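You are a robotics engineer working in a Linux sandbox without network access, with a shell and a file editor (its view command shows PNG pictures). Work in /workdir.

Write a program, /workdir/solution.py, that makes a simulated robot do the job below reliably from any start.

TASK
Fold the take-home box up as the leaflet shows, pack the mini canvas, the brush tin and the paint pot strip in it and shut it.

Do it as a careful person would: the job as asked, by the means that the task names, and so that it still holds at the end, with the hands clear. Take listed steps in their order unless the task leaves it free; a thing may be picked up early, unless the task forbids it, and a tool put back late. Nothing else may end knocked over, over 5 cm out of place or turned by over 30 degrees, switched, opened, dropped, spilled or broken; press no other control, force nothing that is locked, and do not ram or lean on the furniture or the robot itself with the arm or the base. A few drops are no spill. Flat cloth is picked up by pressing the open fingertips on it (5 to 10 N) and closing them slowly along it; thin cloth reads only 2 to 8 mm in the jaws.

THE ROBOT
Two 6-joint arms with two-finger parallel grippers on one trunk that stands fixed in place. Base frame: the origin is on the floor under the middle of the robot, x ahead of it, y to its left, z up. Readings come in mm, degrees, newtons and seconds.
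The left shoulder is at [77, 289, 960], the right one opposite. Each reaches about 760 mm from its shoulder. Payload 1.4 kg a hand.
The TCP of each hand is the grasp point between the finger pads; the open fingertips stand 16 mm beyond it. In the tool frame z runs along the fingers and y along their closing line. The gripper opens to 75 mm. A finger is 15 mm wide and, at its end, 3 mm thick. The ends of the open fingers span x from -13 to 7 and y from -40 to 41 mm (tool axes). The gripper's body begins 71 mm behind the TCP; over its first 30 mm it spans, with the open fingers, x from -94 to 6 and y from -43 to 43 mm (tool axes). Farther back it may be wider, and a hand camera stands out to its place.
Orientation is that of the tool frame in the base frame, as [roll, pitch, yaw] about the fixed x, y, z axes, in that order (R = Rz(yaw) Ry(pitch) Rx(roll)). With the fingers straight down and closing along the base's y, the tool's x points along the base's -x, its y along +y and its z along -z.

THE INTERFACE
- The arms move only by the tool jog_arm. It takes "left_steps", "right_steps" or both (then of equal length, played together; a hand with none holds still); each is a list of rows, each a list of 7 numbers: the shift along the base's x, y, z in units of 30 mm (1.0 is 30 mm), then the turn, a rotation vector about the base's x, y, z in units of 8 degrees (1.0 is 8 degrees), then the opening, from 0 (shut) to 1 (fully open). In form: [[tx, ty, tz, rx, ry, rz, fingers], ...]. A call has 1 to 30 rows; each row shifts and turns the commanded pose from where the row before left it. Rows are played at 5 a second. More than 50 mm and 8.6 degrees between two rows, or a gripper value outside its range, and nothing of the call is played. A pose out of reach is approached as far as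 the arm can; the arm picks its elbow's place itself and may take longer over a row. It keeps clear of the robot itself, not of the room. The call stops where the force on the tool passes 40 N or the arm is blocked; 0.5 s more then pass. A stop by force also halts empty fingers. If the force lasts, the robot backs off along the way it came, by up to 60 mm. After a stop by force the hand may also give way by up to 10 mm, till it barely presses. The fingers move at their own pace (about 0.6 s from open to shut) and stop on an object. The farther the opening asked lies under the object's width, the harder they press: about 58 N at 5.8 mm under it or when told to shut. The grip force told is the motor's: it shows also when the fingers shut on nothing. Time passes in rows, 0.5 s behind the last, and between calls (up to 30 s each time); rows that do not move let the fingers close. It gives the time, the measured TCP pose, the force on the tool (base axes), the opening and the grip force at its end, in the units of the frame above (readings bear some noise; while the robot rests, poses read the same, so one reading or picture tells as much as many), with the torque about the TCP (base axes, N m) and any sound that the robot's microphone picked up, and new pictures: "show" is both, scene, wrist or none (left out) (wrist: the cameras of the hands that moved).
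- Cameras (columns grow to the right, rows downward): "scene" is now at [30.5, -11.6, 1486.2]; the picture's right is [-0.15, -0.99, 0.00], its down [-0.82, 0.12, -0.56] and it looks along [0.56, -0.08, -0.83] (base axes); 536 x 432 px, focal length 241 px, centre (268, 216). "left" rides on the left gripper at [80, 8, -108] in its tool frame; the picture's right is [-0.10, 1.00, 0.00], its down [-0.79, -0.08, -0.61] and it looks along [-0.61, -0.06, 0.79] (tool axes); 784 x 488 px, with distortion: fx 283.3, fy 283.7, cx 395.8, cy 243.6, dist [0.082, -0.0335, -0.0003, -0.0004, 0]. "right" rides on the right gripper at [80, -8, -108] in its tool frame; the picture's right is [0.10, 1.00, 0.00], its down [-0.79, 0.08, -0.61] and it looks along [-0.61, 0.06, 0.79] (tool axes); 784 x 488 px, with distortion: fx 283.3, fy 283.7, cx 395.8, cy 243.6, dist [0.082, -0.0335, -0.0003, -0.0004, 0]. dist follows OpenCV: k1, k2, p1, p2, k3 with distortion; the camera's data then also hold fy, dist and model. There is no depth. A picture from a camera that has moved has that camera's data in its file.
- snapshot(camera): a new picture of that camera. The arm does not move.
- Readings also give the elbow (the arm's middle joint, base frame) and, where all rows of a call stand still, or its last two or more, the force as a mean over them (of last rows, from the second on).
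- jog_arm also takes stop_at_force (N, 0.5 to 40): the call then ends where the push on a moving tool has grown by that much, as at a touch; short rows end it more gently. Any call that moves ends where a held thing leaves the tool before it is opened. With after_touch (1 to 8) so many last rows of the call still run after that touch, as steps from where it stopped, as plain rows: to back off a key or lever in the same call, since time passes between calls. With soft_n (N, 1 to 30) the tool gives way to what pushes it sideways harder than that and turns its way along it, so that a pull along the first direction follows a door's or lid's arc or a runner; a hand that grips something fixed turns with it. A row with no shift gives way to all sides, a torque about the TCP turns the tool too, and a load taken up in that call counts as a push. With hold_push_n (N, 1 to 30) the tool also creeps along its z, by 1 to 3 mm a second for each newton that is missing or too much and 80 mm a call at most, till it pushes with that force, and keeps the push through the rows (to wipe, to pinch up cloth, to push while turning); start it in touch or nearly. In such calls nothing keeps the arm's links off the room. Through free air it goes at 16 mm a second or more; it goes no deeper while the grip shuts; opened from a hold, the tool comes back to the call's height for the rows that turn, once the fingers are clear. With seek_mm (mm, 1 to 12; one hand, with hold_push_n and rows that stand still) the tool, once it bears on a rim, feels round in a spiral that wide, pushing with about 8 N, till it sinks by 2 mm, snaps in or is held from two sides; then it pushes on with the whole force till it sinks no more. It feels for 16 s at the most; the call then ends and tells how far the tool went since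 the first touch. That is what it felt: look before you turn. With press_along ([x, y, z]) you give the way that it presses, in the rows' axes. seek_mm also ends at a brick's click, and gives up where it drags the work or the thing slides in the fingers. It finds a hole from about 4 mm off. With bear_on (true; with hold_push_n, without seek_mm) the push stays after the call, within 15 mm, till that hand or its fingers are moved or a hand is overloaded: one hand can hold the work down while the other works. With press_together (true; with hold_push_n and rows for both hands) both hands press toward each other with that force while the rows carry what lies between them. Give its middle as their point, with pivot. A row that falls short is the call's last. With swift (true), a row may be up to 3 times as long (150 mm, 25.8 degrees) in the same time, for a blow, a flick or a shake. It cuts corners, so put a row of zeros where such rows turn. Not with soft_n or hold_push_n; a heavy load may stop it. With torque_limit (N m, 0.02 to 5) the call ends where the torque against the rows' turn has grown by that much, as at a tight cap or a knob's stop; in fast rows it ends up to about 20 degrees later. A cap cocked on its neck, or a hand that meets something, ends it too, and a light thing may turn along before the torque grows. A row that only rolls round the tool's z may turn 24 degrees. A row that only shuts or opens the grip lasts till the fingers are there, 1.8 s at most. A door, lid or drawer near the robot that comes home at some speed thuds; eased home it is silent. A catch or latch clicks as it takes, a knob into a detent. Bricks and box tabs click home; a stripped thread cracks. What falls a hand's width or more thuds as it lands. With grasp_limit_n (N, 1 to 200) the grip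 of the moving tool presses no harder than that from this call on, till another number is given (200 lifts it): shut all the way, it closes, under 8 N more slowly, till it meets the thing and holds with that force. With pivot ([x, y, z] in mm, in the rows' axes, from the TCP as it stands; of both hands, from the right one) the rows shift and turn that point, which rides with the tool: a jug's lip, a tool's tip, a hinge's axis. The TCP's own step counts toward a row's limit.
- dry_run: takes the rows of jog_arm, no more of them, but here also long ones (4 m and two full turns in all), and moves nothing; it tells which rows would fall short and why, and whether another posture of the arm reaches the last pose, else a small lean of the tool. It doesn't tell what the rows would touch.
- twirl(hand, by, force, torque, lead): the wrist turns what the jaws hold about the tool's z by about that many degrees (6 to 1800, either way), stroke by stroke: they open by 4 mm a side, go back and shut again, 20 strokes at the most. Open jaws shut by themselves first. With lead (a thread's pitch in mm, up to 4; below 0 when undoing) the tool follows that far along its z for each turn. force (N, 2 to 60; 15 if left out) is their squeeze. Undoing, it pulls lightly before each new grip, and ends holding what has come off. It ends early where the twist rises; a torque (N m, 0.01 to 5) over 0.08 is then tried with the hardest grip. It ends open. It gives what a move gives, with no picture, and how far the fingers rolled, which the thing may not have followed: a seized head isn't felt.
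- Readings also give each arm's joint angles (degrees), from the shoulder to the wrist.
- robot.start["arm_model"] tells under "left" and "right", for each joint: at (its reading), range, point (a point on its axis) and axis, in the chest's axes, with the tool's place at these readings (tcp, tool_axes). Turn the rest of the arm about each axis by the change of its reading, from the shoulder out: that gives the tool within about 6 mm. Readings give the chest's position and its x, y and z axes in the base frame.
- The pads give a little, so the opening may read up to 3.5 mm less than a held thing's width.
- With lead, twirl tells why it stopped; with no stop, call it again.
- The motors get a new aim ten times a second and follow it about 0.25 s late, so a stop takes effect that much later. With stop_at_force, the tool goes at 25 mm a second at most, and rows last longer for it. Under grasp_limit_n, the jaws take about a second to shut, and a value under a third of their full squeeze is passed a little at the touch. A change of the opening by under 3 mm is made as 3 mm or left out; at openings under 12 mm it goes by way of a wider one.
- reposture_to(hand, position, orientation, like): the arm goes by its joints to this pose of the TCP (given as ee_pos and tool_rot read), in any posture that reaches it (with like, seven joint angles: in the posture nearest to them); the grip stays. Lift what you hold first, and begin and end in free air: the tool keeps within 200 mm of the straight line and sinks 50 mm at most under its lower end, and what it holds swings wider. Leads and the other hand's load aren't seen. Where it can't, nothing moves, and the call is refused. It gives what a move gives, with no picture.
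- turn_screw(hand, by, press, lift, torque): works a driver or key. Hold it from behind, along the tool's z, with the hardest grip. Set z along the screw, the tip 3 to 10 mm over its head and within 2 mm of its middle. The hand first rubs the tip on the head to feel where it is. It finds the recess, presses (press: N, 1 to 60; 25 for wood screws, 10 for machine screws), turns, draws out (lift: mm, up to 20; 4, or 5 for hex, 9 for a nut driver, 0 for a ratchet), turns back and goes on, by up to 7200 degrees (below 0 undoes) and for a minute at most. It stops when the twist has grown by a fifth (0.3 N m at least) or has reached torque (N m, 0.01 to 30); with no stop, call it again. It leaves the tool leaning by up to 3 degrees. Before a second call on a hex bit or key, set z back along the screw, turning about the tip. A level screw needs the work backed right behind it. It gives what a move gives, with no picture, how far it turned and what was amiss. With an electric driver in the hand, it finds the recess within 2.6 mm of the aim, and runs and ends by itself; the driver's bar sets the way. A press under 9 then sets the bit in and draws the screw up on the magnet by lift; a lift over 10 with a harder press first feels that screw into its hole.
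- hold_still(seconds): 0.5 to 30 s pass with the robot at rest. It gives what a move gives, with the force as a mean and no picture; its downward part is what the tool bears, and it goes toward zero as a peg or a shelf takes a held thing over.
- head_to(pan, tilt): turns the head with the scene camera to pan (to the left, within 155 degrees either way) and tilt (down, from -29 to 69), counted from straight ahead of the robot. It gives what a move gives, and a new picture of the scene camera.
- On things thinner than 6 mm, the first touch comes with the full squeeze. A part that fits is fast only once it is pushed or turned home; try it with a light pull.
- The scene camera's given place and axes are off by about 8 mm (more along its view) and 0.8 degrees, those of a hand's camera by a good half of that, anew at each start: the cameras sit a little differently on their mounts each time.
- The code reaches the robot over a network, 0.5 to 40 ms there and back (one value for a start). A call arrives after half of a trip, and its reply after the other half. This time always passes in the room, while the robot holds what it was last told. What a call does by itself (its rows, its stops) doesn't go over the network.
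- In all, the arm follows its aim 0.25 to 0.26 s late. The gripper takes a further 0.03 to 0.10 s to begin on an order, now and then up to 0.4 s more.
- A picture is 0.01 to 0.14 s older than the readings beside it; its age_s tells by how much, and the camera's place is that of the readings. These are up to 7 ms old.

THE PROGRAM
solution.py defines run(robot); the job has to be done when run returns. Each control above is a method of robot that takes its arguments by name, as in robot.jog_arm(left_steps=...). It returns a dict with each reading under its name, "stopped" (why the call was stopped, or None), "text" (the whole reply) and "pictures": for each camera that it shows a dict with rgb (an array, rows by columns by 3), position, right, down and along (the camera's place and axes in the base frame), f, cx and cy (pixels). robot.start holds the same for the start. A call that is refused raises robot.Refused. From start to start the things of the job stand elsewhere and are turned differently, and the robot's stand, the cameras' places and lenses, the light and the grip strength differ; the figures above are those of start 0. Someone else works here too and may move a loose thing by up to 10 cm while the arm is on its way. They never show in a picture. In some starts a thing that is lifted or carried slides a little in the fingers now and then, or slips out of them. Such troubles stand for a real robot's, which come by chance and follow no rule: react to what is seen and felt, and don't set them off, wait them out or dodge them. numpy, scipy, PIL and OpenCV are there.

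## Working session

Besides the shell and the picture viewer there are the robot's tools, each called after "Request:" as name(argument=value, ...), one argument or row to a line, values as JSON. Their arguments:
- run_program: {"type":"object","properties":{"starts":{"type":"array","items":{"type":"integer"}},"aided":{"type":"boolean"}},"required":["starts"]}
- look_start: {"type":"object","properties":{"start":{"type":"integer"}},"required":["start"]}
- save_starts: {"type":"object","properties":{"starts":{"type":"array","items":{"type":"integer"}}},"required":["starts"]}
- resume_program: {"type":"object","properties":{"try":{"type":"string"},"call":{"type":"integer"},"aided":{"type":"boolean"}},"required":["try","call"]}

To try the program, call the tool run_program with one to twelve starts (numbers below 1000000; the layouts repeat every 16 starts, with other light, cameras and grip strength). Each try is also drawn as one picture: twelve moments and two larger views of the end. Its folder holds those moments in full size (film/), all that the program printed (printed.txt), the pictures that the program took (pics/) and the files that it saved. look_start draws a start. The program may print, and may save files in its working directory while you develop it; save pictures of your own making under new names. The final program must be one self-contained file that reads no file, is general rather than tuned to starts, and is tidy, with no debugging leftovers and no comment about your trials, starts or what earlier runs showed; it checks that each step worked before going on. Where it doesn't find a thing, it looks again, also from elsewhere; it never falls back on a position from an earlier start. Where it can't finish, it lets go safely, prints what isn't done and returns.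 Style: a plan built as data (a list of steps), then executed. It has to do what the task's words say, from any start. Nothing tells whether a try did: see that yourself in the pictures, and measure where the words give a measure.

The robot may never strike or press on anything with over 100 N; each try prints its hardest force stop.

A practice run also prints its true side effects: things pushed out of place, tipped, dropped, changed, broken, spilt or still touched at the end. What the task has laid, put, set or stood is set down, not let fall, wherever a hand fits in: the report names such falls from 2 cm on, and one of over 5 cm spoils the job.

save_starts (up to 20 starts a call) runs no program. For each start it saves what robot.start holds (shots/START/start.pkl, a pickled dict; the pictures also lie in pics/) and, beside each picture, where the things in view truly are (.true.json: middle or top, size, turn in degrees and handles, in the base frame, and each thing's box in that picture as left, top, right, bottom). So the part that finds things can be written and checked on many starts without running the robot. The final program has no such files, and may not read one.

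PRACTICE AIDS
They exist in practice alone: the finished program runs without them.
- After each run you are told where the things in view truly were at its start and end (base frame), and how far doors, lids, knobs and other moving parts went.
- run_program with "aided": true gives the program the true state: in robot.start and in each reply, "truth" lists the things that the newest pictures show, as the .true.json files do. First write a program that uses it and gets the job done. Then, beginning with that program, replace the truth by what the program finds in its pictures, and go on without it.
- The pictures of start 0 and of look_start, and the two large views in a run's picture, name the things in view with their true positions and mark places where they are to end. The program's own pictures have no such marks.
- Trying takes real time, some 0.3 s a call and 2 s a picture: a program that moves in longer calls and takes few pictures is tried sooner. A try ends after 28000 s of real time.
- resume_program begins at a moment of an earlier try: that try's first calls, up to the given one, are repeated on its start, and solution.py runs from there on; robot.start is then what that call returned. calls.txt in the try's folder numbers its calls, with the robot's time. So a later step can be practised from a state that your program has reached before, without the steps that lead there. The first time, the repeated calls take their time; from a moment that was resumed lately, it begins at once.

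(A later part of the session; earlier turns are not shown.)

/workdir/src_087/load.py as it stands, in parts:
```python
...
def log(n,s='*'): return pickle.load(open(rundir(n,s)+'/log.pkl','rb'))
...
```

```bash
cd /workdir/src; for s in 50 62; do echo "#### $s"; awk '/== fold the front wall/,0' ../runs/090_start$s/log.txt | grep -v '^  File\|^    \|Traceback' | cut -c1-190 | head -75; done
```

```text
#### 50
CKPT 13 495 == fold the front wall up and roll it over  t=817
497 aim [249|88%] r -0.3,-0.4,-0.1,-1.3,0.5,-0.5 
500 hold r 17,22,4 e=-1,2,0/0,0,0 F=1,1,25 g=0.0/45 
521 up l 16,-93,58 e=-2,4,11/2,1,-1 F=-1,-4,16 g=0.0/45 sideN=80 sideF=71 fearN=88 fearF=92 front=83 top=48
523 open l 20,-76,63 e=2,2,1/0,1,-1 F=0,-4,-2 g=59.6/1 sideF=72 fearN=93 fearF=97 front=88 top=42
525 curl 60 l 19,-71,61 e=1,3,3/1,0,-1 F=1,-2,-1 g=56.5/0 fearN=100 fearF=106 front=92 top=46 inner=5
527 curl 75 l 19,-69,55 e=1,3,3/1,0,-0 F=3,-3,4 g=53.8/0 sideN=81 sideF=75 fearN=104 fearF=113 top=57 inner=9
529 curl 88 l 18,-69,55 e=0,2,7/1,-0,-0 F=2,-4,7 g=50.8/1 sideF=77 fearF=116 top=60 inner=13
536 side 1 (42, 25) r 86,45,34 e=-0,3,1/0,-2,0 F=2,-1,2 g=2.3/30 sideN=91 sideF=81 fearN=96 fearF=119 front=91 top=70 inner=11
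539 nudged l 18,-70,50 e=0,2,3/0,0,-0 F=2,-3,6 g=50.8/0 fearN=94
546 side -1 (42, 25) r -88,42,33 e=-2,-0,0/0,1,-0 F=-4,-0,4 g=2.3/31 sideN=89 sideF=90 fearN=90 fearF=90 top=79 box=416,-134,731,182,0
CKPT u 546 548 curl 100 l 17,-68,34 e=-1,3,-10/0,1,-0 F=2,-4,4 g=47.9/0 sideN=90 top=98 inner=13
550 curl 108 l 18,-69,23 e=1,2,-16/-0,1,-0 F=2,-2,6 g=44.9/1 inner=29
552 low l 15,-77,17 e=-3,2,-2/6,1,0 F=-3,4,1 g=25.6/2 inner=58
558 shut l 15,-81,17 e=-3,5,-2/7,1,-0 F=-4,4,-2 g=19.9/25 front=89 top=90 inner=73
562 ironed l 16,-81,17 e=-2,5,3/7,1,0 F=2,-3,25 g=20.2/12 inner=74
566 ironed l 16,-82,15 e=-2,4,2/7,1,0 F=2,-2,25 g=20.2/13 top=88 inner=76 box=416,-132,732,182,0
570 ironed l 15,-82,13 e=-3,4,-0/7,1,0 F=2,-4,24 g=20.2/13 top=86 inner=79
574 ironed l 15,-84,11 e=-3,3,-3/7,1,0 F=0,-1,23 g=19.9/12 top=83 inner=83 box=416,-130,732,182,0
586 look [362,369,229|82,82,82%] off=3.0,0.5,0.1 fearN:83/90 fearF:83/90 top:51/71 inner:119/102 top=71 inner=102
589 aim [165|80%] l 0.1,0.0,0.6,3.9,0.7,1.1 
595 bear 0 l 9,-72,55 e=8,5,2/0,-3,-5 F=-1,-1,3 g=74.3/0 sideN=88 sideF=88
597 bear 14 l 10,-71,55 e=8,6,2/1,-3,-5 F=1,-3,19 g=73.9/0 
599 bear 22 l 10,-71,55 e=8,6,2/1,-3,-5 F=2,-2,17 g=74.1/0 inner=101
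606 look [370,379|85,85%] off=4.2,-1.2,-0.0 fearN:86/90 top:52/72 inner:119/100 
608 aim [219|89%] r 0.1,-0.1,-0.1,-0.3,-2.1,-0.4 
619 unexplained front 94 sideN=81 sideF=77 fearN=85 fearF=86 front=52 top=52 inner=55 box=405,-114,732,182,0
619 unexplained fearN 86 
619 unexplained fearF 87 
619 look [346,286|79,63%] off=3.9,0.2,0.4 sideF:81/77 fearN:99/85 fearF:103/86 front:96/52 inner:118/55 
621 aim [273|88%] r -0.2,-0.5,0.2,-0.6,-1.3,-1.6 
625 hold r 18,20,3 e=-0,-0,-1/-0,0,0 F=2,2,26 g=0.0/46 
627 poor aim [158|55%] l 0.3,0.2,0.6,0.9,0.4,0.4 
628 unexplained front 96 
628 unexplained fearN 100 
651 up l 18,-98,47 e=1,-2,-0/3,-1,1 F=0,-2,-3 g=0.0/45 sideF=75 fearN=88 fearF=112 front=82 top=43 inner=48
653 open l 18,-75,64 e=-0,2,1/5,0,1 F=-0,-9,-3 g=60.1/2 sideF=77 fearN=106 fearF=118 front=93 top=38 inner=45
655 curl 60 l 19,-72,60 e=1,2,2/4,2,-1 F=0,-5,-2 g=57.1/1 fearN=109
657 curl 75 l 21,-72,50 e=3,-1,-3/4,2,-1 F=2,-3,2 g=54.2/0 fearN=90 fearF=107 front=87
659 curl 88 l 21,-70,50 e=3,-0,2/4,1,-0 F=2,-5,4 g=50.2/0 fearN=96 fearF=114 front=91 top=37 inner=49
666 side 1 (42, 25) r 87,46,32 e=0,4,-1/0,-2,-0 F=2,0,4 g=2.3/30 sideN=92 sideF=81 fearN=90 top=40 inner=52
669 nudged l 22,-70,47 e=5,1,-1/3,1,-0 F=2,-3,4 g=50.2/0 sideN=87
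676 side -1 (42, 25) r -87,41,33 e=-0,-1,0/-0,0,-0 F=-2,0,3 g=2.3/30 sideN=83 sideF=90 fearN=88 fearF=89 front=84 top=47 inner=56 box=406,-117,731,182,0
CKPT u 676 678 curl 100 l 24,-68,33 e=6,2,-11/4,1,-1 F=2,-3,2 g=47.2/0 sideN=85 front=86 top=55 inner=65
680 curl 108 l 25,-68,22 e=7,3,-17/3,1,-1 F=2,-3,2 g=44.3/0 top=57 inner=77
682 low l 19,-80,16 e=1,-1,-3/6,1,-1 F=-4,5,-1 g=27.5/1 sideN=88 front=88 top=70 inner=88 box=407,-115,732,181,0
688 shut l 18,-86,19 e=0,0,0/6,2,-2 F=-2,3,-0 g=12.6/26 sideF=92 fearN=90 inner=104 box=408,-114,734,181,1
692 ironed l 17,-86,12 e=-1,-0,-1/7,1,-1 F=1,-0,23 g=14.5/14 top=72 inner=101 box=408,-113,731,181,0
696 ironed l 17,-94,31 e=-1,-7,18/5,1,-1 F=2,-3,31 g=10.1/22 sideF=90 front=90 top=70 inner=108 box=404,-109,732,182,0
   ! 697 stopped in row 2 (left hand): the force on the tool passed its limit a
   ! 699  left hand out of reach, approached as far as the arm can: ro
   ! 700  left hand out of reach, approached as far as the arm can: ro
701 ironed l 18,-94,8 e=0,0,0/0,0,0 F=2,-3,-2 g=11.1/5 sideF=91 back=1 box=402,-107,735,182,2
   ! 702  left hand out of reach, approached as far as the arm can: ro
   ! 703  left hand out of reach, approached as far as the arm can: ro
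   ! 704  left hand out of reach, approached as far as the arm can: ro
705 ironed l 19,-94,9 e=0,0,0/0,0,0 F=1,-2,-0 g=10.1/12 sideF=90 box=402,-107,733,182,1
716 look [391,389,252|82,83,80%] off=3.5,0.7,0.2 fearN:96/90 fearF:97/90 bearN:97/94 top:51/70 inner:127/109 box=402,-109,732,182,0
719 aim [164|83%] l 0.1,0.1,0.6,3.0,1.2,0.7 
724 bear 0 l 2,-75,57 e=2,2,3/1,0,0 F=-0,-0,4 g=75.0/0 sideF=88
726 bear 14 l 3,-74,57 e=3,3,4/1,-0,-0 F=1,-1,19 g=75.0/0 
728 bear 22 l 3,-74,57 e=3,3,4/1,-0,-0 F=1,-1,19 g=75.0/0 
735 look [385,348|82,82%] off=3.5,-0.4,0.1 fearN:94/90 fearF:95/90 top:51/70 inner:126/108 
737 aim [311|86%] r 0.4,0.2,0.3,-1.2,-1.9,2.1 
741 hold r 25,21,5 e=7,1,1/-0,-1,0 F=1,2,28 g=0.0/45 
743 aim [292|88%] l 0.4,0.4,-0.2,3.9,1.5,0.5 
769 up l 17,-98,48 e=-1,-1,2/0,-0,0 F=-1,-0,1 g=0.0/45 
771 open l 20,-77,57 e=2,1,-4/-2,-0,0 F=-1,-4,-4 g=59.4/1 sideN=84 sideF=84 front=87 top=52 inner=62
773 curl 60 l 21,-74,53 e=3,1,-4/-2,0,-1 F=-1,-3,-1 g=56.7/0 top=50
775 curl 75 l 26,-78,37 e=8,-5,-15/-4,-0,-1 F=3,-2,1 g=53.5/0 front=86 inner=60
777 curl 88 l 24,-77,32 e=6,-4,-15/-4,-1,-0 F=3,-1,1 g=50.6/0 front=87 top=47 inner=73
785 side 1 (42, 25) r 87,42,33 e=0,-0,0/-0,-0,1 F=2,-0,2 g=2.3/31 sideN=90 top=52 box=402,-106,731,182,0
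788 nudged l 25,-80,30 e=6,-7,-17/-5,-1,0 F=1,-2,2 g=50.6/0 sideN=85
793 side -1 (42, 25) r -88,40,36 e=-1,-2,3/-0,0,-0 F=-3,-0,4 g=2.3/31 sideF=90 top=54 box=403,-104,731,182,0
CKPT u 793 795 curl 100 l 25,-75,21 e=7,-3,-22/-3,-1,-0 F=3,-2,2 g=47.7/1 sideN=86 top=59
#### 62
CKPT 13 498 == fold the front wall up and roll it over  t=833
500 aim [268|90%] r -0.4,-0.1,-0.2,-1.1,0.8,-0.1 
503 hold r 19,21,2 e=1,1,-2/-0,-0,-0 F=-2,0,24 g=0.0/31 
524 up l 17,-92,56 e=-1,4,10/2,0,-1 F=-0,-4,14 g=0.0/34 sideN=76 fearN=87 fearF=89 front=81 top=48
526 open l 17,-75,65 e=-1,3,2/1,1,-0 F=-1,-3,-3 g=59.6/1 fearN=93 fearF=95 front=87 top=42
528 curl 60 l 18,-69,61 e=-0,5,4/1,0,-0 F=-0,-0,-2 g=56.3/0 fearN=103 fearF=106 front=92 top=46 inner=3
530 curl 75 l 18,-67,56 e=-0,5,4/1,0,-0 F=3,-1,4 g=53.6/1 sideN=79 sideF=76 fearN=108 fearF=113 top=56 inner=7
532 curl 88 l 18,-66,54 e=-0,4,7/1,-0,-0 F=3,-2,7 g=50.9/1 sideN=81 sideF=78 fearN=111 fearF=117 top=61 inner=11
539 side 1 (42, 25) r 88,41,33 e=2,-1,-0/-0,-0,0 F=2,0,3 g=2.3/33 sideN=91 sideF=81 fearN=96 front=91 top=69 box=408,-122,731,185,0
542 nudged l 18,-68,51 e=0,3,3/0,-0,-0 F=1,-1,6 g=50.8/1 fearN=92
547 side -1 (42, 25) r -87,39,35 e=-1,-3,2/-0,0,0 F=-4,1,5 g=2.3/33 sideN=89 sideF=90 fearN=90 fearF=90 top=76 box=411,-122,731,186,0
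CKPT u 547 549 curl 100 l 18,-69,35 e=0,2,-8/-0,1,-0 F=3,-4,4 g=47.9/1 sideN=90 top=98 inner=13
551 curl 108 l 19,-71,25 e=1,1,-14/-1,1,0 F=2,-3,6 g=45.0/0 inner=28
553 low l 16,-77,20 e=-2,2,1/6,1,0 F=-1,3,0 g=26.6/2 inner=54
559 shut l 16,-81,20 e=-2,6,1/6,1,0 F=-3,4,-2 g=19.6/30 front=89 top=92 inner=69
563 ironed l 16,-81,19 e=-2,5,6/6,1,0 F=1,-2,25 g=19.6/11 inner=71 box=411,-119,731,185,0
567 ironed l 17,-83,17 e=-1,3,4/6,0,-0 F=0,0,25 g=19.6/12 top=90
571 ironed l 16,-83,17 e=-2,3,4/6,0,-0 F=0,-0,25 g=19.6/12 inner=74
575 ironed l 15,-83,17 e=-3,3,4/6,0,-0 F=1,0,24 g=19.6/11 top=88 inner=75 box=411,-117,731,185,0
586 look [408,298,243|84,83,81%] off=0.7,-1.7,1.2 sideF:81/73 fearF:79/86 top:50/56 inner:50/44 sideN=78 sideF=73 fearN=83 fearF=86 front=53 top=56 inner=44 box=404,-119,731,185,0
588 aim [223|88%] r 0.2,0.3,0.2,-0.4,-1.2,0.7 
598 look [444,303|91,85%] off=0.1,-2.4,0.5 fearF:82/86 top:49/56 inner:50/44 front=51 box=407,-103,731,186,0
600 aim [350|90%] r -0.0,-0.0,-0.1,-1.2,-0.9,0.3 
603 hold r 21,21,2 e=3,1,-2/0,-0,0 F=-2,1,26 g=0.0/39 
605 aim [245|84%] l 0.2,0.3,-0.1,0.2,1.3,1.3 
633 up l 11,-101,49 e=-7,-4,1/3,1,1 F=0,-1,-2 g=0.0/42 fearN=88 fearF=94 front=80 top=42 inner=36
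635 open l 19,-74,66 e=1,4,3/4,1,0 F=1,-6,-2 g=59.9/2 sideF=75 fearN=108 fearF=113 front=93 top=39 inner=35
637 curl 60 l 21,-71,62 e=3,3,4/4,2,-1 F=1,-5,-2 g=57.1/1 fearN=110
639 curl 75 l 23,-71,51 e=5,1,-2/3,2,-2 F=2,-3,2 g=54.2/0 fearN=102 fearF=109 front=91 top=40
641 curl 88 l 23,-71,52 e=5,-0,4/4,1,-1 F=1,-4,6 g=50.2/1 sideN=79 sideF=77 fearN=105 fearF=113 front=93 top=38 inner=41
648 side 1 (42, 25) r 88,44,32 e=1,2,-1/0,-0,0 F=2,-1,2 g=2.3/33 sideN=90 sideF=81 fearN=92 front=90 top=45 inner=44
651 nudged l 24,-71,47 e=6,-1,-1/3,1,-1 F=1,-2,5 g=50.2/1 sideN=87 fearN=90 top=46
655 side -1 (42, 25) r -87,42,34 e=-1,-0,1/-0,0,-0 F=-3,0,4 g=2.3/33 sideN=83 sideF=90 fearN=89 fearF=89 front=85 top=55 inner=47
CKPT u 655 657 curl 100 l 25,-70,33 e=7,0,-11/3,1,-2 F=2,-3,3 g=47.2/0 sideN=85 fearN=91 front=88 top=60 inner=58
659 curl 108 l 26,-73,21 e=8,-2,-19/2,1,-1 F=2,-2,2 g=47.3/0 sideN=87 fearN=89 top=72 inner=63
661 low l 17,-83,18 e=-1,-3,-1/4,1,-1 F=-1,5,-2 g=27.2/1 sideN=89 top=84 inner=71 box=410,-101,731,184,0
   ! 663 stopped in row 4 (left hand): the held thing left the tool; the comman
   ! 665  left hand out of reach, approached as far as the arm can: ro
   ! 666  left hand out of reach, approached as far as the arm can: ro
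   ! 667  left hand out of reach, approached as far as the arm can: ro
668 shut l 15,-91,25 e=0,0,0/0,0,0 F=2,-2,5 g=8.6/37 front=90 top=70 inner=110
   ! 669  left hand out of reach, approached as far as the arm can: ro
   ! 671  left hand out of reach, approached as far as the arm can: ro
672 ironed l 20,-88,22 e=0,0,0/0,0,0 F=-2,-1,6 g=12.1/9 inner=104
   ! 673  left hand out of reach, approached as far as the arm can: ro
   ! 675  left hand out of reach, approached as far as the arm can: ro
676 ironed l 23,-92,18 e=0,0,0/0,0,0 F=1,-1,1 g=9.7/12 inner=109
   ! 679  left hand out of reach, approached as far as the arm can: ro
680 ironed l 19,-92,22 e=0,0,0/0,0,0 F=0,-0,8 g=8.6/36 
   ! 681  left hand out of reach, approached as far as the arm can: ro
   ! 683  left hand out of reach, approached as far as the arm can: ro
684 ironed l 23,-93,17 e=0,0,0/0,0,0 F=-1,1,1 g=9.0/12 box=408,-99,733,185,1
695 look [398,361,152|88,82,66%] off=1.0,-2.2,1.1 fearN:86/90 fearF:83/90 top:51/70 inner:125/109 box=408,-99,731,185,0
698 aim [176|80%] l -0.1,0.1,-0.1,1.3,1.2,1.1 
704 bear 0 l 6,-79,55 e=6,-2,1/2,1,0 F=2,-1,9 g=75.1/0 sideF=88 box=410,-96,731,185,0
706 bear 14 l 8,-78,53 e=8,-2,-0/2,-0,0 F=4,-3,24 g=75.1/1 
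708 bear 22 l 8,-78,53 e=8,-2,-0/2,-0,0 F=3,-4,24 g=75.1/0 inner=108
715 look [387,361|85,86%] off=0.7,-2.3,0.1 fearF:84/90 top:51/70 inner:125/108 box=411,-93,732,185,0
717 aim [306|89%] r 0.0,-0.1,0.0,-1.8,-2.0,0.5 
719 hold r 18,19,2 e=0,-1,-1/0,0,0 F=-1,1,25 g=0.0/35 
721 aim [289|79%] l 0.3,0.3,-0.2,1.8,1.0,1.2 
745 up l 18,-100,46 e=0,-3,-1/-1,1,-1 F=1,-0,1 g=0.0/36 
747 open l 29,-82,54 e=11,-3,-7/-2,-0,-2 F=-0,-3,-4 g=59.2/1 sideN=84 sideF=84 fearN=88 front=76 top=50 inner=59
749 curl 60 l 30,-79,50 e=12,-4,-7/-2,1,-3 F=-0,-2,-1 g=56.3/0 front=78
751 curl 75 l 30,-77,42 e=11,-5,-10/-2,0,-3 F=2,-2,4 g=53.5/1 fearN=90 front=77 top=48
   ! 752 stopped in row 3 (left hand): the held thing left the tool; the comman
754 curl 88 l 29,-74,40 e=-0,0,0/0,0,-0 F=-1,-1,1 g=51.7/0 fearN=95 front=81 top=43 inner=67
762 side 1 (42, 25) r 88,41,34 e=1,-1,1/-0,0,0 F=2,-0,1 g=2.3/33 sideN=90 sideF=86 fearN=89 fearF=88 front=77 top=45 inner=70 box=411,-96,731,185,0
765 nudged l 30,-74,40 e=0,0,0/0,-0,-0 F=1,-1,2 g=48.8/1 sideN=86
772 side -1 (42, 25) r -86,42,32 e=0,-0,-1/-0,1,-0 F=-3,0,3 g=2.3/34 sideF=91 top=46 inner=68
CKPT u 772 774 curl 100 l 29,-71,29 e=11,1,-14/-2,-1,-0 F=4,-3,3 g=45.7/0 sideN=90 fearF=89 front=82 top=54 inner=75
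776 curl 108 l 29,-77,13 e=10,-4,-26/-3,-1,0 F=3,-1,1 g=45.9/1 front=87 top=64 inner=83
778 low l 19,-79,8 e=1,1,-11/4,1,-1 F=-1,4,-1 g=27.2/1 front=88 top=68 inner=92 box=414,-94,731,184,0
784 shut l 17,-88,10 e=-1,-1,-9/3,1,-1 F=-4,4,-0 g=9.4/30 sideN=88 front=90 top=70 inner=110 box=414,-92,732,184,0
788 ironed l 17,-88,25 e=-1,-1,12/4,0,-1 F=2,-2,31 g=10.8/18 inner=104
```

```bash
cd /workdir/src; for s in 51 54 58 52 53 55 49; do echo "#### $s"; awk '/== fold the front wall/,/== fold the flap/' ../runs/090_start$s/log.txt | awk '/side -1/,0' | grep -v 'aim\|hold r\|unexpl' | cut -c1-150 | awk '{print} /look/ {n++} n>=2 {exit}' | head -22; done
```

```text
#### 51
401 side -1 (42, 25) r -87,41,34 e=-0,-1,1/-0,-0,-0 F=-2,1,3 g=2.2/31 sideN=89 sideF=89 fearN=90 fearF=90 top=81
CKPT u 401 403 curl 100 l 18,-69,33 e=-0,2,-11/-0,0,0 F=2,-3,4 g=47.4/0 sideN=90 fearN=91 fearF=91 top=96 inner=15
405 curl 108 l 19,-72,18 e=1,0,-21/-1,0,0 F=2,-2,4 g=47.4/1 inner=34
407 low l 16,-79,13 e=-2,2,-6/2,1,0 F=-2,3,-0 g=26.9/2 inner=59
413 shut l 16,-87,14 e=-2,1,-5/2,0,0 F=-4,4,-2 g=9.6/29 sideN=88 fearF=90 top=70 inner=109 box=388,-143,731,181,0
   ! 416  heard: click, click
417 ironed l 16,-89,0 e=-2,-2,-13/2,1,-0 F=3,-1,21 g=9.3/10 fearN=90 top=86 inner=94 box=388,-141,732,180,0
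427 look [395,326|90,81%] off=2.4,-1.3,0.5 bearF:98/93 top:90/85 inner:90/94 
CKPT 14 427 == fold the flap in t=682
#### 54
395 side -1 (42, 25) r -88,41,34 e=-1,-1,1/-0,1,-0 F=-2,0,5 g=2.3/32 sideF=90 fearF=90 top=82 inner=11 box=368,-161,731,178,0
CKPT u 395 397 curl 100 l 19,-69,33 e=1,3,-10/-0,1,0 F=2,-2,5 g=47.6/0 sideN=90 top=98 inner=13
399 curl 108 l 20,-70,20 e=2,2,-19/-1,0,0 F=1,-2,5 g=47.6/1 inner=30
401 low l 19,-79,14 e=1,1,-5/1,1,0 F=-3,5,1 g=26.1/2 inner=59
407 shut l 17,-88,15 e=-1,-0,-4/2,0,0 F=-4,4,-3 g=9.0/27 sideN=88 top=71 inner=109 box=370,-161,731,177,0
   ! 410  heard: click, click
411 ironed l 18,-88,24 e=-0,-1,11/1,0,0 F=1,0,27 g=9.4/19 top=80 inner=100
421 look [400,368|91,89%] off=-0.0,-1.1,0.8 bearF:98/93 top:90/81 inner:90/98 inner=98
CKPT 14 421 == fold the flap in t=674
#### 58
392 side -1 (42, 25) r -88,40,37 e=-1,-2,4/-0,1,-0 F=-2,-0,5 g=2.4/34 sideN=89 sideF=90 fearN=90 fearF=90 front=88 top=84
CKPT u 392 394 curl 100 l 19,-70,34 e=1,2,-10/-0,0,-0 F=2,-2,4 g=47.8/1 sideN=90 fearN=92 front=90 top=98 inner=14
396 curl 108 l 20,-72,21 e=2,-1,-19/-1,-0,-0 F=2,-3,5 g=47.8/1 inner=34
398 low l 18,-78,14 e=0,2,-5/3,0,0 F=-1,5,0 g=27.0/1 fearN=90 inner=58 box=381,-159,731,181,0
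404 shut l 17,-86,15 e=-1,2,-4/3,0,-0 F=-4,5,-2 g=12.1/28 sideN=89 top=70 inner=104
408 ironed l 18,-86,5 e=0,1,-8/3,0,-0 F=-0,3,19 g=11.6/14 inner=107 box=383,-157,732,180,0
412 ironed l 17,-88,22 e=-0,-0,9/3,1,-0 F=2,-1,28 g=9.9/22 
   ! 413 stopped in row 2 (left hand): the force on the tool passed its limit a
   ! 416  left hand out of reach, approached as far as the arm can: ro
417 ironed l 19,-92,5 e=0,0,0/0,0,0 F=2,-2,1 g=9.2/10 top=72 box=380,-154,734,181,1
   ! 420  left hand out of reach, approached as far as the arm can: ro
421 ironed l 22,-90,11 e=0,0,0/0,0,0 F=1,-2,6 g=9.2/10 top=76 inner=104 box=380,-156,732,180,0
432 look [404,372,222|92,80,79%] off=2.6,-0.2,0.4 fearF:86/90 bearF:97/93 top:51/76 inner:125/102 inner=102
   ! 436  heard: click, click
446 look [395,323|92,80%] off=2.8,-0.9,-0.2 bearF:98/93 top:90/81 inner:90/98 sideF=89 top=81 inner=98 box=381,-152,731,180,0
#### 52
392 side -1 (42, 25) r -87,42,33 e=-1,-0,0/0,1,0 F=-3,0,3 g=2.3/31 sideN=89 sideF=91 fearN=90 fearF=90 front=89 top=82 inner=10 box=392,-168,731,186,0
CKPT u 392 394 curl 100 l 18,-67,35 e=0,4,-8/1,1,-0 F=3,-4,3 g=47.9/0 sideN=90 fearN=92 front=90 top=98 inner=12
396 curl 108 l 18,-67,24 e=0,5,-16/-0,0,-0 F=2,-4,5 g=45.0/0 inner=29
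398 low l 17,-75,17 e=-1,4,-2/6,1,0 F=-3,6,2 g=26.6/2 fearN=90 inner=56
404 shut l 17,-79,18 e=-1,7,-1/7,0,0 F=-3,4,-2 g=19.9/27 front=89 top=89 inner=74
408 ironed l 17,-79,16 e=-1,7,3/7,1,0 F=1,-1,25 g=20.4/13 top=88 inner=76
412 ironed l 16,-81,16 e=-1,5,3/7,1,0 F=2,-4,25 g=19.7/14 top=86 inner=78 box=392,-166,732,185,0
416 ironed l 15,-80,8 e=-3,6,-5/7,1,0 F=1,-0,22 g=21.8/12 inner=80
420 ironed l 14,-81,3 e=-4,5,-10/7,1,0 F=2,0,20 g=20.6/13 top=81 inner=86
432 look [400,306,246|84,76,83%] off=3.5,-1.2,0.1 sideF:82/76 top:50/55 inner:58/50 
446 look [435,307|90,79%] off=4.9,-2.2,0.4 sideF:78/74 fearF:101/85 top:49/55 inner:57/49 
#### 53
370 side -1 (42, 25) r -85,43,32 e=1,1,-1/0,0,-0 F=-1,-0,2 g=2.3/31 sideN=88 sideF=90 fearN=90 fearF=90 front=89 top=82
CKPT u 370 372 curl 100 l 17,-68,34 e=-1,3,-9/0,1,-0 F=2,-2,6 g=47.8/0 sideN=90 fearN=92 front=90 top=96 inner=14
374 curl 108 l 17,-69,23 e=-0,3,-17/-0,1,0 F=1,-2,5 g=45.1/1 fearN=91 top=98 inner=30
376 low l 16,-77,16 e=-2,3,-3/3,1,0 F=-2,5,2 g=26.7/2 inner=57
382 shut l 16,-81,17 e=-2,6,-2/4,1,0 F=-2,3,-2 g=19.1/27 fearN=90 front=89 top=87 inner=77
386 ironed l 16,-81,15 e=-2,5,2/4,1,0 F=2,-0,23 g=19.3/12 inner=79 box=372,-156,731,183,0
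390 ironed l 16,-83,14 e=-1,4,1/3,1,0 F=1,1,24 g=18.6/12 sideN=89 top=84 inner=82
394 ironed l 15,-82,13 e=-2,5,-0/4,1,0 F=3,-0,23 g=18.6/13 top=82 inner=85
398 ironed l 16,-83,13 e=-2,4,-0/3,1,0 F=-0,0,24 g=17.7/14 top=80 inner=88
409 look [394,342,199|90,76,81%] off=0.9,-1.1,-0.6 sideN:84/88 sideF:85/90 fearN:84/90 fearF:86/90 top:51/70 inner:124/108 top=70 inner=108
418 bear 0 l 5,-76,57 e=5,1,4/0,-1,-1 F=0,-2,3 g=74.5/0 
420 bear 14 l 5,-76,56 e=4,1,3/1,-1,-1 F=1,-2,17 g=74.3/0 sideF=88
422 bear 22 l 5,-76,56 e=4,1,3/1,-1,-1 F=2,-1,16 g=74.3/0 
429 look [414,358|92,82%] off=0.7,-1.3,-0.6 top:51/70 inner:124/107 
#### 55
425 side -1 (42, 25) r -90,42,36 e=-4,0,3/0,1,-0 F=-1,1,3 g=2.2/31 sideN=89 sideF=91 fearN=90 fearF=90 front=89 top=82 inner=10 box=387,-166,731,185,0
CKPT u 425 427 curl 100 l 16,-66,33 e=-2,5,-10/0,1,0 F=2,-4,3 g=47.8/0 sideN=90 fearN=92 front=90 top=98 inner=13
429 curl 108 l 17,-67,22 e=-1,5,-17/-0,2,0 F=2,-3,4 g=45.1/1 fearN=90 inner=29
431 low l 15,-75,16 e=-3,4,-3/6,1,0 F=-3,4,2 g=25.8/3 inner=58
   ! 432 stopped in row 4 (left hand): the held thing left the tool; the comman
   ! 434  left hand out of reach, approached as far as the arm can: ro
   ! 435  left hand out of reach, approached as far as the arm can: ro
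   ! 436  left hand out of reach, approached as far as the arm can: ro
   ! 437  left hand out of reach, approached as far as the arm can: ro
438 shut l 17,-79,17 e=0,0,0/0,0,0 F=3,-5,1 g=18.6/27 front=89 top=86 inner=79
   ! 439  left hand out of reach, approached as far as the arm can: ro
   ! 440  left hand out of reach, approached as far as the arm can: ro
   ! 441  left hand out of reach, approached as far as the arm can: ro
442 ironed l 17,-79,17 e=0,0,0/0,0,0 F=4,-6,-0 g=18.6/12 
   ! 443  left hand out of reach, approached as far as the arm can: ro
   ! 444  left hand out of reach, approached as far as the arm can: ro
   ! 445  left hand out of reach, approached as far as the arm can: ro
446 ironed l 18,-79,17 e=0,0,0/0,0,0 F=3,-4,0 g=18.6/12 
   ! 447  left hand out of reach, approached as far as the arm can: ro
   ! 448  left hand out of reach, approached as far as the arm can: ro
   ! 449  left hand out of reach, approached as far as the arm can: ro
450 ironed l 18,-79,17 e=0,0,0/0,0,0 F=2,-5,0 g=18.6/12 sideN=89 inner=81
#### 49
583 side -1 (42, 25) r -83,43,27 e=4,1,-6/0,2,-1 F=-4,0,4 g=2.4/30 sideF=92 fearN=90 fearF=90 front=89 top=80
CKPT u 583 585 curl 100 l 19,-70,35 e=1,1,-9/-0,-0,0 F=2,-3,5 g=47.6/0 top=98 inner=13
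587 curl 108 l 21,-71,21 e=3,0,-19/-1,-0,-0 F=2,-3,5 g=47.6/1 inner=33
589 low l 18,-77,15 e=1,2,-4/4,0,0 F=-3,5,-0 g=26.0/2 inner=58
   ! 590 stopped in row 4 (left hand): the held thing left the tool; the comman
596 shut l 17,-83,17 e=-1,5,-2/3,0,-0 F=-1,3,-2 g=14.8/27 sideF=89 top=75 inner=95 box=379,-164,734,182,1
   ! 599  left hand out of reach, approached as far as the arm can: ro
600 ironed l 17,-86,14 e=0,0,0/0,0,0 F=2,-2,7 g=15.2/9 box=379,-162,733,181,1
   ! 601  left hand out of reach, approached as far as the arm can: ro
   ! 603  left hand out of reach, approached as far as the arm can: ro
604 ironed l 19,-85,14 e=0,0,0/0,0,0 F=0,-1,7 g=14.4/12 top=74 inner=98
   ! 605  left hand out of reach, approached as far as the arm can: ro
   ! 607  left hand out of reach, approached as far as the arm can: ro
608 ironed l 18,-88,15 e=0,0,0/0,0,0 F=3,-1,4 g=14.8/6 
   ! 611  left hand out of reach, approached as far as the arm can: ro
612 ironed l 17,-91,15 e=0,0,0/0,0,0 F=2,-2,5 g=14.0/10 top=72 inner=101 box=379,-158,733,181,1
623 look [389,350,220|95,83,76%] off=0.8,-1.8,0.6 fearN:86/90 fearF:80/90 top:51/79 inner:125/100 top=79 box=375,-151,732,182,0
632 bear 0 l 8,-94,28 e=8,-17,-25/0,2,2 F=0,-0,1 g=75.2/0 inner=99 box=378,-163,731,182,0
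634 bear 14 l 22,-108,4 e=23,-31,-49/-4,-0,2 F=2,-4,11 g=74.8/0 
636 bear 22 l 22,-108,4 e=23,-31,-49/-4,-0,2 F=1,-3,11 g=74.8/0 
643 look [321,326|85,85%] off=1.9,-4.5,0.2 fearN:86/90 fearF:84/90 bearN:99/95 top:53/80 inner:126/99 
```

```bash
cd /workdir/src; cat load.py | head -30; cat kin.py | sed -n 1,71p; grep -rh "out of reach" /workdir/runs/*/printed.txt /workdir/runs/*/log.txt 2>/dev/null | awk '{ if (length($0)>110) print }' | cut -c1-420 | sort | uniq | head -8; python3 - <<'E'
import pickle
L=pickle.load(open('/workdir/runs/090_start55/log.pkl','rb'))
for d in L:
    if d['stopped']: print(d['n'],d['stopped'])
print(L[433].keys())
L=pickle.load(open('/workdir/runs/090_start58/log.pkl','rb'))
for d in L:
    if d['stopped']: print(d['n'],d['stopped'])
E
```

```text
import os,glob,pickle,sys,json,time
D='/workdir/src'
for f in ('kin','cam','model','see','things','arm'):
    if os.path.exists(f'{D}/{f}.py'): exec(compile(open(f'{D}/{f}.py').read(),f+'.py','exec'))
np.set_printoptions(suppress=True,precision=1,linewidth=200)
def rundir(n,s='*'): return glob.glob(f'/workdir/runs/{n:03d}_start{s}')[0]
def log(n,s='*'): return pickle.load(open(rundir(n,s)+'/log.pkl','rb'))
def tile(ims,cols,out='/workdir/pics/a.png',f=1):
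    h=max(i.shape[0] for i in ims);w=max(i.shape[1] for i in ims)
    W=np.zeros((h*((len(ims)+cols-1)//cols),w*cols,3),np.uint8)
    for i,im in enumerate(ims): W[(i//cols)*h:(i//cols)*h+im.shape[0],(i%cols)*w:(i%cols)*w+im.shape[1]]=im
    cv2.imwrite(out,cv2.resize(W[...,::-1],None,fx=f,fy=f,interpolation=cv2.INTER_AREA))
NAMES={'right side': 'sideN', 'left side': 'sideF', 'right front ear': 'fearN', 'left front ear': 'fearF', 'right back ear': 'bearN', 'left back ear': 'bearF', 'front wall': 'front', 'wall top': 'top', 'inner wall': 'inner', 'back wall': 'back', 'lid': 'lid', 'lid flap': 'flap', 'right lid wing': 'wingN', 'left lid wing': 'wingF'}
def true_box(things):
    T={t['name'].replace('take-home box ',''):t for t in things}
    b=T['take-home box']
    return Box(*b['centre'][:2],b['yaw']%360,{**dict.fromkeys(HINGES,0.0),**{v:T[k]['now'] for k,v in NAMES.items() if k in T}})
def show(view,box,sc=1,crop=None):
    im=cv2.resize(view.cam.rgb,None,fx=sc,fy=sc,interpolation=cv2.INTER_CUBIC)
    i,P,ac=view.edges(box); off,found,free=view.match(P,ac,1.5*view.fine)
    for uv,o,f,fr in zip((view.cam.project(P)+.5)*sc-.5,off,found,free):
        if np.abs(uv).max()<5000: cv2.circle(im,tuple(np.rint(uv*16).astype(int)),20,(0,0,255) if not fr else (0,255,0) if f and abs(o)<.8*view.fine else (255,0,0),-1,cv2.LINE_AA,4)
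    if crop:
        u=(view.cam.project(box.t+box.R@[0,80,0])*sc).astype(int); x0=max(0,u[0]-crop[0]//2); y0=max(0,u[1]-crop[1]//2)
        im=im[y0:y0+crop[1],x0:x0+crop[0]]
    return im
import numpy as np
from scipy.spatial import ConvexHull
from scipy.spatial.transform import Rotation as Rot

def unit(v):
    v = np.asarray(v, float)
    return v / np.linalg.norm(v)

def rot(axis, deg):
    x, y, z = unit(axis)
    a = np.radians(deg)
    K = np.array([[0, -z, y], [z, 0, -x], [-y, x, 0]])
    return np.eye(3) + np.sin(a) * K + (1 - np.cos(a)) * K @ K

def rpy(r):
    return Rot.from_euler('xyz', r, degrees=True).as_matrix()

def rotvec(R):
    return Rot.from_matrix(R).as_rotvec(degrees=True)

def from_rotvec(w):
    return Rot.from_rotvec(w, degrees=True).as_matrix()

DOWN = np.diag([-1.0, 1.0, -1.0])
X, Y, Z = np.eye(3)
USED = [0, 1, 3, 4, 5, 6]

class Kin:
    def __init__(self, start, hand):
        m = start['arm_model'][hand]
        chest = np.array(start['chest position'], float)
        self.at = np.array(m['at'])[USED]
        self.range = np.array(m['range'])[USED]
        self.point = np.array(m['point'])[USED] + chest
        self.axis = np.array([unit(m['axis'][i]) for i in USED])
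        self.tcp = np.array(m['tcp']) + chest
        u, _, v = np.linalg.svd(np.array(m['tool_axes']).T)
        self.axes = u @ v

    def chain(self, q):
        R, t = np.eye(3), np.zeros(3)
        points, axes = [], []
        for p, a, d in zip(self.point, self.axis, q - self.at):
            points.append(R @ p + t)
            axes.append(R @ a)
            Q = rot(a, d)
            t = R @ (p - Q @ p) + t
            R = R @ Q
        return R @ self.tcp + t, R @ self.axes, np.array(points), np.array(axes)

    def fk(self, q):
        return self.chain(np.asarray(q, float))[:2]

    def jac(self, q):
        p, R, pts, axs = self.chain(np.asarray(q, float))
        return np.vstack([np.cross(axs, p - pts).T * np.pi / 180, axs.T])

    def ik(self, p, R, q0=None, clip=True):
        q = np.array(self.at if q0 is None else q0, float)
        W = np.array([1, 1, 1, 3, 3, 3.0])
        for _ in range(60):
            p1, R1, pts, axs = self.chain(q)
            e = np.r_[p - p1, rotvec(R @ R1.T)] * W
            if np.linalg.norm(e) < 0.02:
                break
            J = np.vstack([np.cross(axs, p1 - pts).T * np.pi / 180, axs.T]) * W[:, None]
            d = np.linalg.solve(J.T @ J + 0.01 * np.eye(6), J.T @ e)
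            q = q + d * min(1, 20 / np.abs(d).max())
            if clip:
                q = np.clip(q, self.range[:, 0], self.range[:, 1])
        return q, np.linalg.norm(e)
   ! 100  ["right hand out of reach, approached as far as the arm can: row 2 (row 2: the arm would meet the robot's body; short by 5.0 mm and 1.0 degrees)"]
   ! 112  ["right hand out of reach, approached as far as the arm can: row 2 (row 2: the arm would meet the robot's body; short by 22.0 mm and 0.0 degrees)"]
   ! 113  ["right hand out of reach, approached as far as the arm can: row 1 (row 1: the arm would meet the robot's body; short by 16.0 mm and 3.0 degrees)"]
   ! 114  ["right hand out of reach, approached as far as the arm can: row 1 (row 1: the arm would meet the robot's body; short by 20.0 mm and 3.0 degrees)"]
   ! 115  ["right hand out of reach, approached as far as the arm can: row 1 (row 1: the arm would meet the robot's body; short by 14.0 mm and 2.0 degrees)"]
   ! 116  ["right hand out of reach, approached as far as the arm can: row 1 (row 1: the arm would meet the robot's body; short by 24.0 mm and 3.0 degrees)"]
   ! 117  ["right hand out of reach, approached as far as the arm can: row 1 (row 1: the arm would meet the robot's body; short by 46.0 mm and 8.0 degrees)"]
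   ! 118  ["right hand out of reach, approached as far as the arm can: row 1 (row 1: the arm would meet the robot's body; short by 29.0 mm and 5.0 degrees)"]
118 stopped in row 3 (right hand): the held thing left the tool; the commanded pose is now the measured one
136 stopped in row 6 (right hand): the force on the tool passed its limit at 40 N (the readings are from after the stop); the commanded pose is now the measured one
145 stopped in row 12 (right hand): the force on the tool passed its limit at 40 N (the readings are from after the stop); the commanded pose is now the measured one
155 stopped in row 25 (right hand): the held thing left the tool; the commanded pose is now the measured one
432 stopped in row 4 (left hand): the held thing left the tool; the commanded pose is now the measured one
620 stopped in row 3 (right hand): the held thing left the tool; the commanded pose is now the measured one
657 stopped in row 3 (right hand): the held thing left the tool; the commanded pose is now the measured one
663 stopped in row 17 (right hand): the arm was blocked; the commanded pose is now the measured one
dict_keys(['stopped', 'time_s', 'left_ee_pos', 'left_tool_rot', 'left_force', 'left_moment', 'left_finger_gap', 'left_finger_force', 'left_joint angles', 'left_elbow', 'left hand out of reach, approached as far as the arm can', 'right_ee_pos', 'right_tool_rot', 'right_force', 'right_moment', 'right_finger_gap', 'right_finger_force', 'right_joint angles', 'right_elbow', "left joints allow a turn about the tool's z of", 'chest position', 'chest axes', 'head pan, tilt', 'stops so far', 'truth', 'pictures', 'n', 'call', 'kw', 'arms', 'box'])
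78 stopped in row 16 (right hand): the held thing left the tool; the commanded pose is now the measured one
85 stopped in row 3 (right hand): the held thing left the tool; the commanded pose is now the measured one
118 stopped in row 2 (right hand): the force on the tool passed its limit at 40 N (the readings are from after the stop); the commanded pose is now the measured one
413 stopped in row 2 (left hand): the force on the tool passed its limit at 40 N (the readings are from after the stop); the commanded pose is now the measured one
464 stopped in row 3 (right hand): the held thing left the tool; the commanded pose is now the measured one
505 stopped in row 3 (right hand): the held thing left the tool; the commanded pose is now the measured one
513 stopped in row 3 (right hand): the arm was blocked (hand on something outside); the commanded pose is now the measured one
514 stopped in row 2 (right hand): the held thing left the tool; the commanded pose is now the measured one
```

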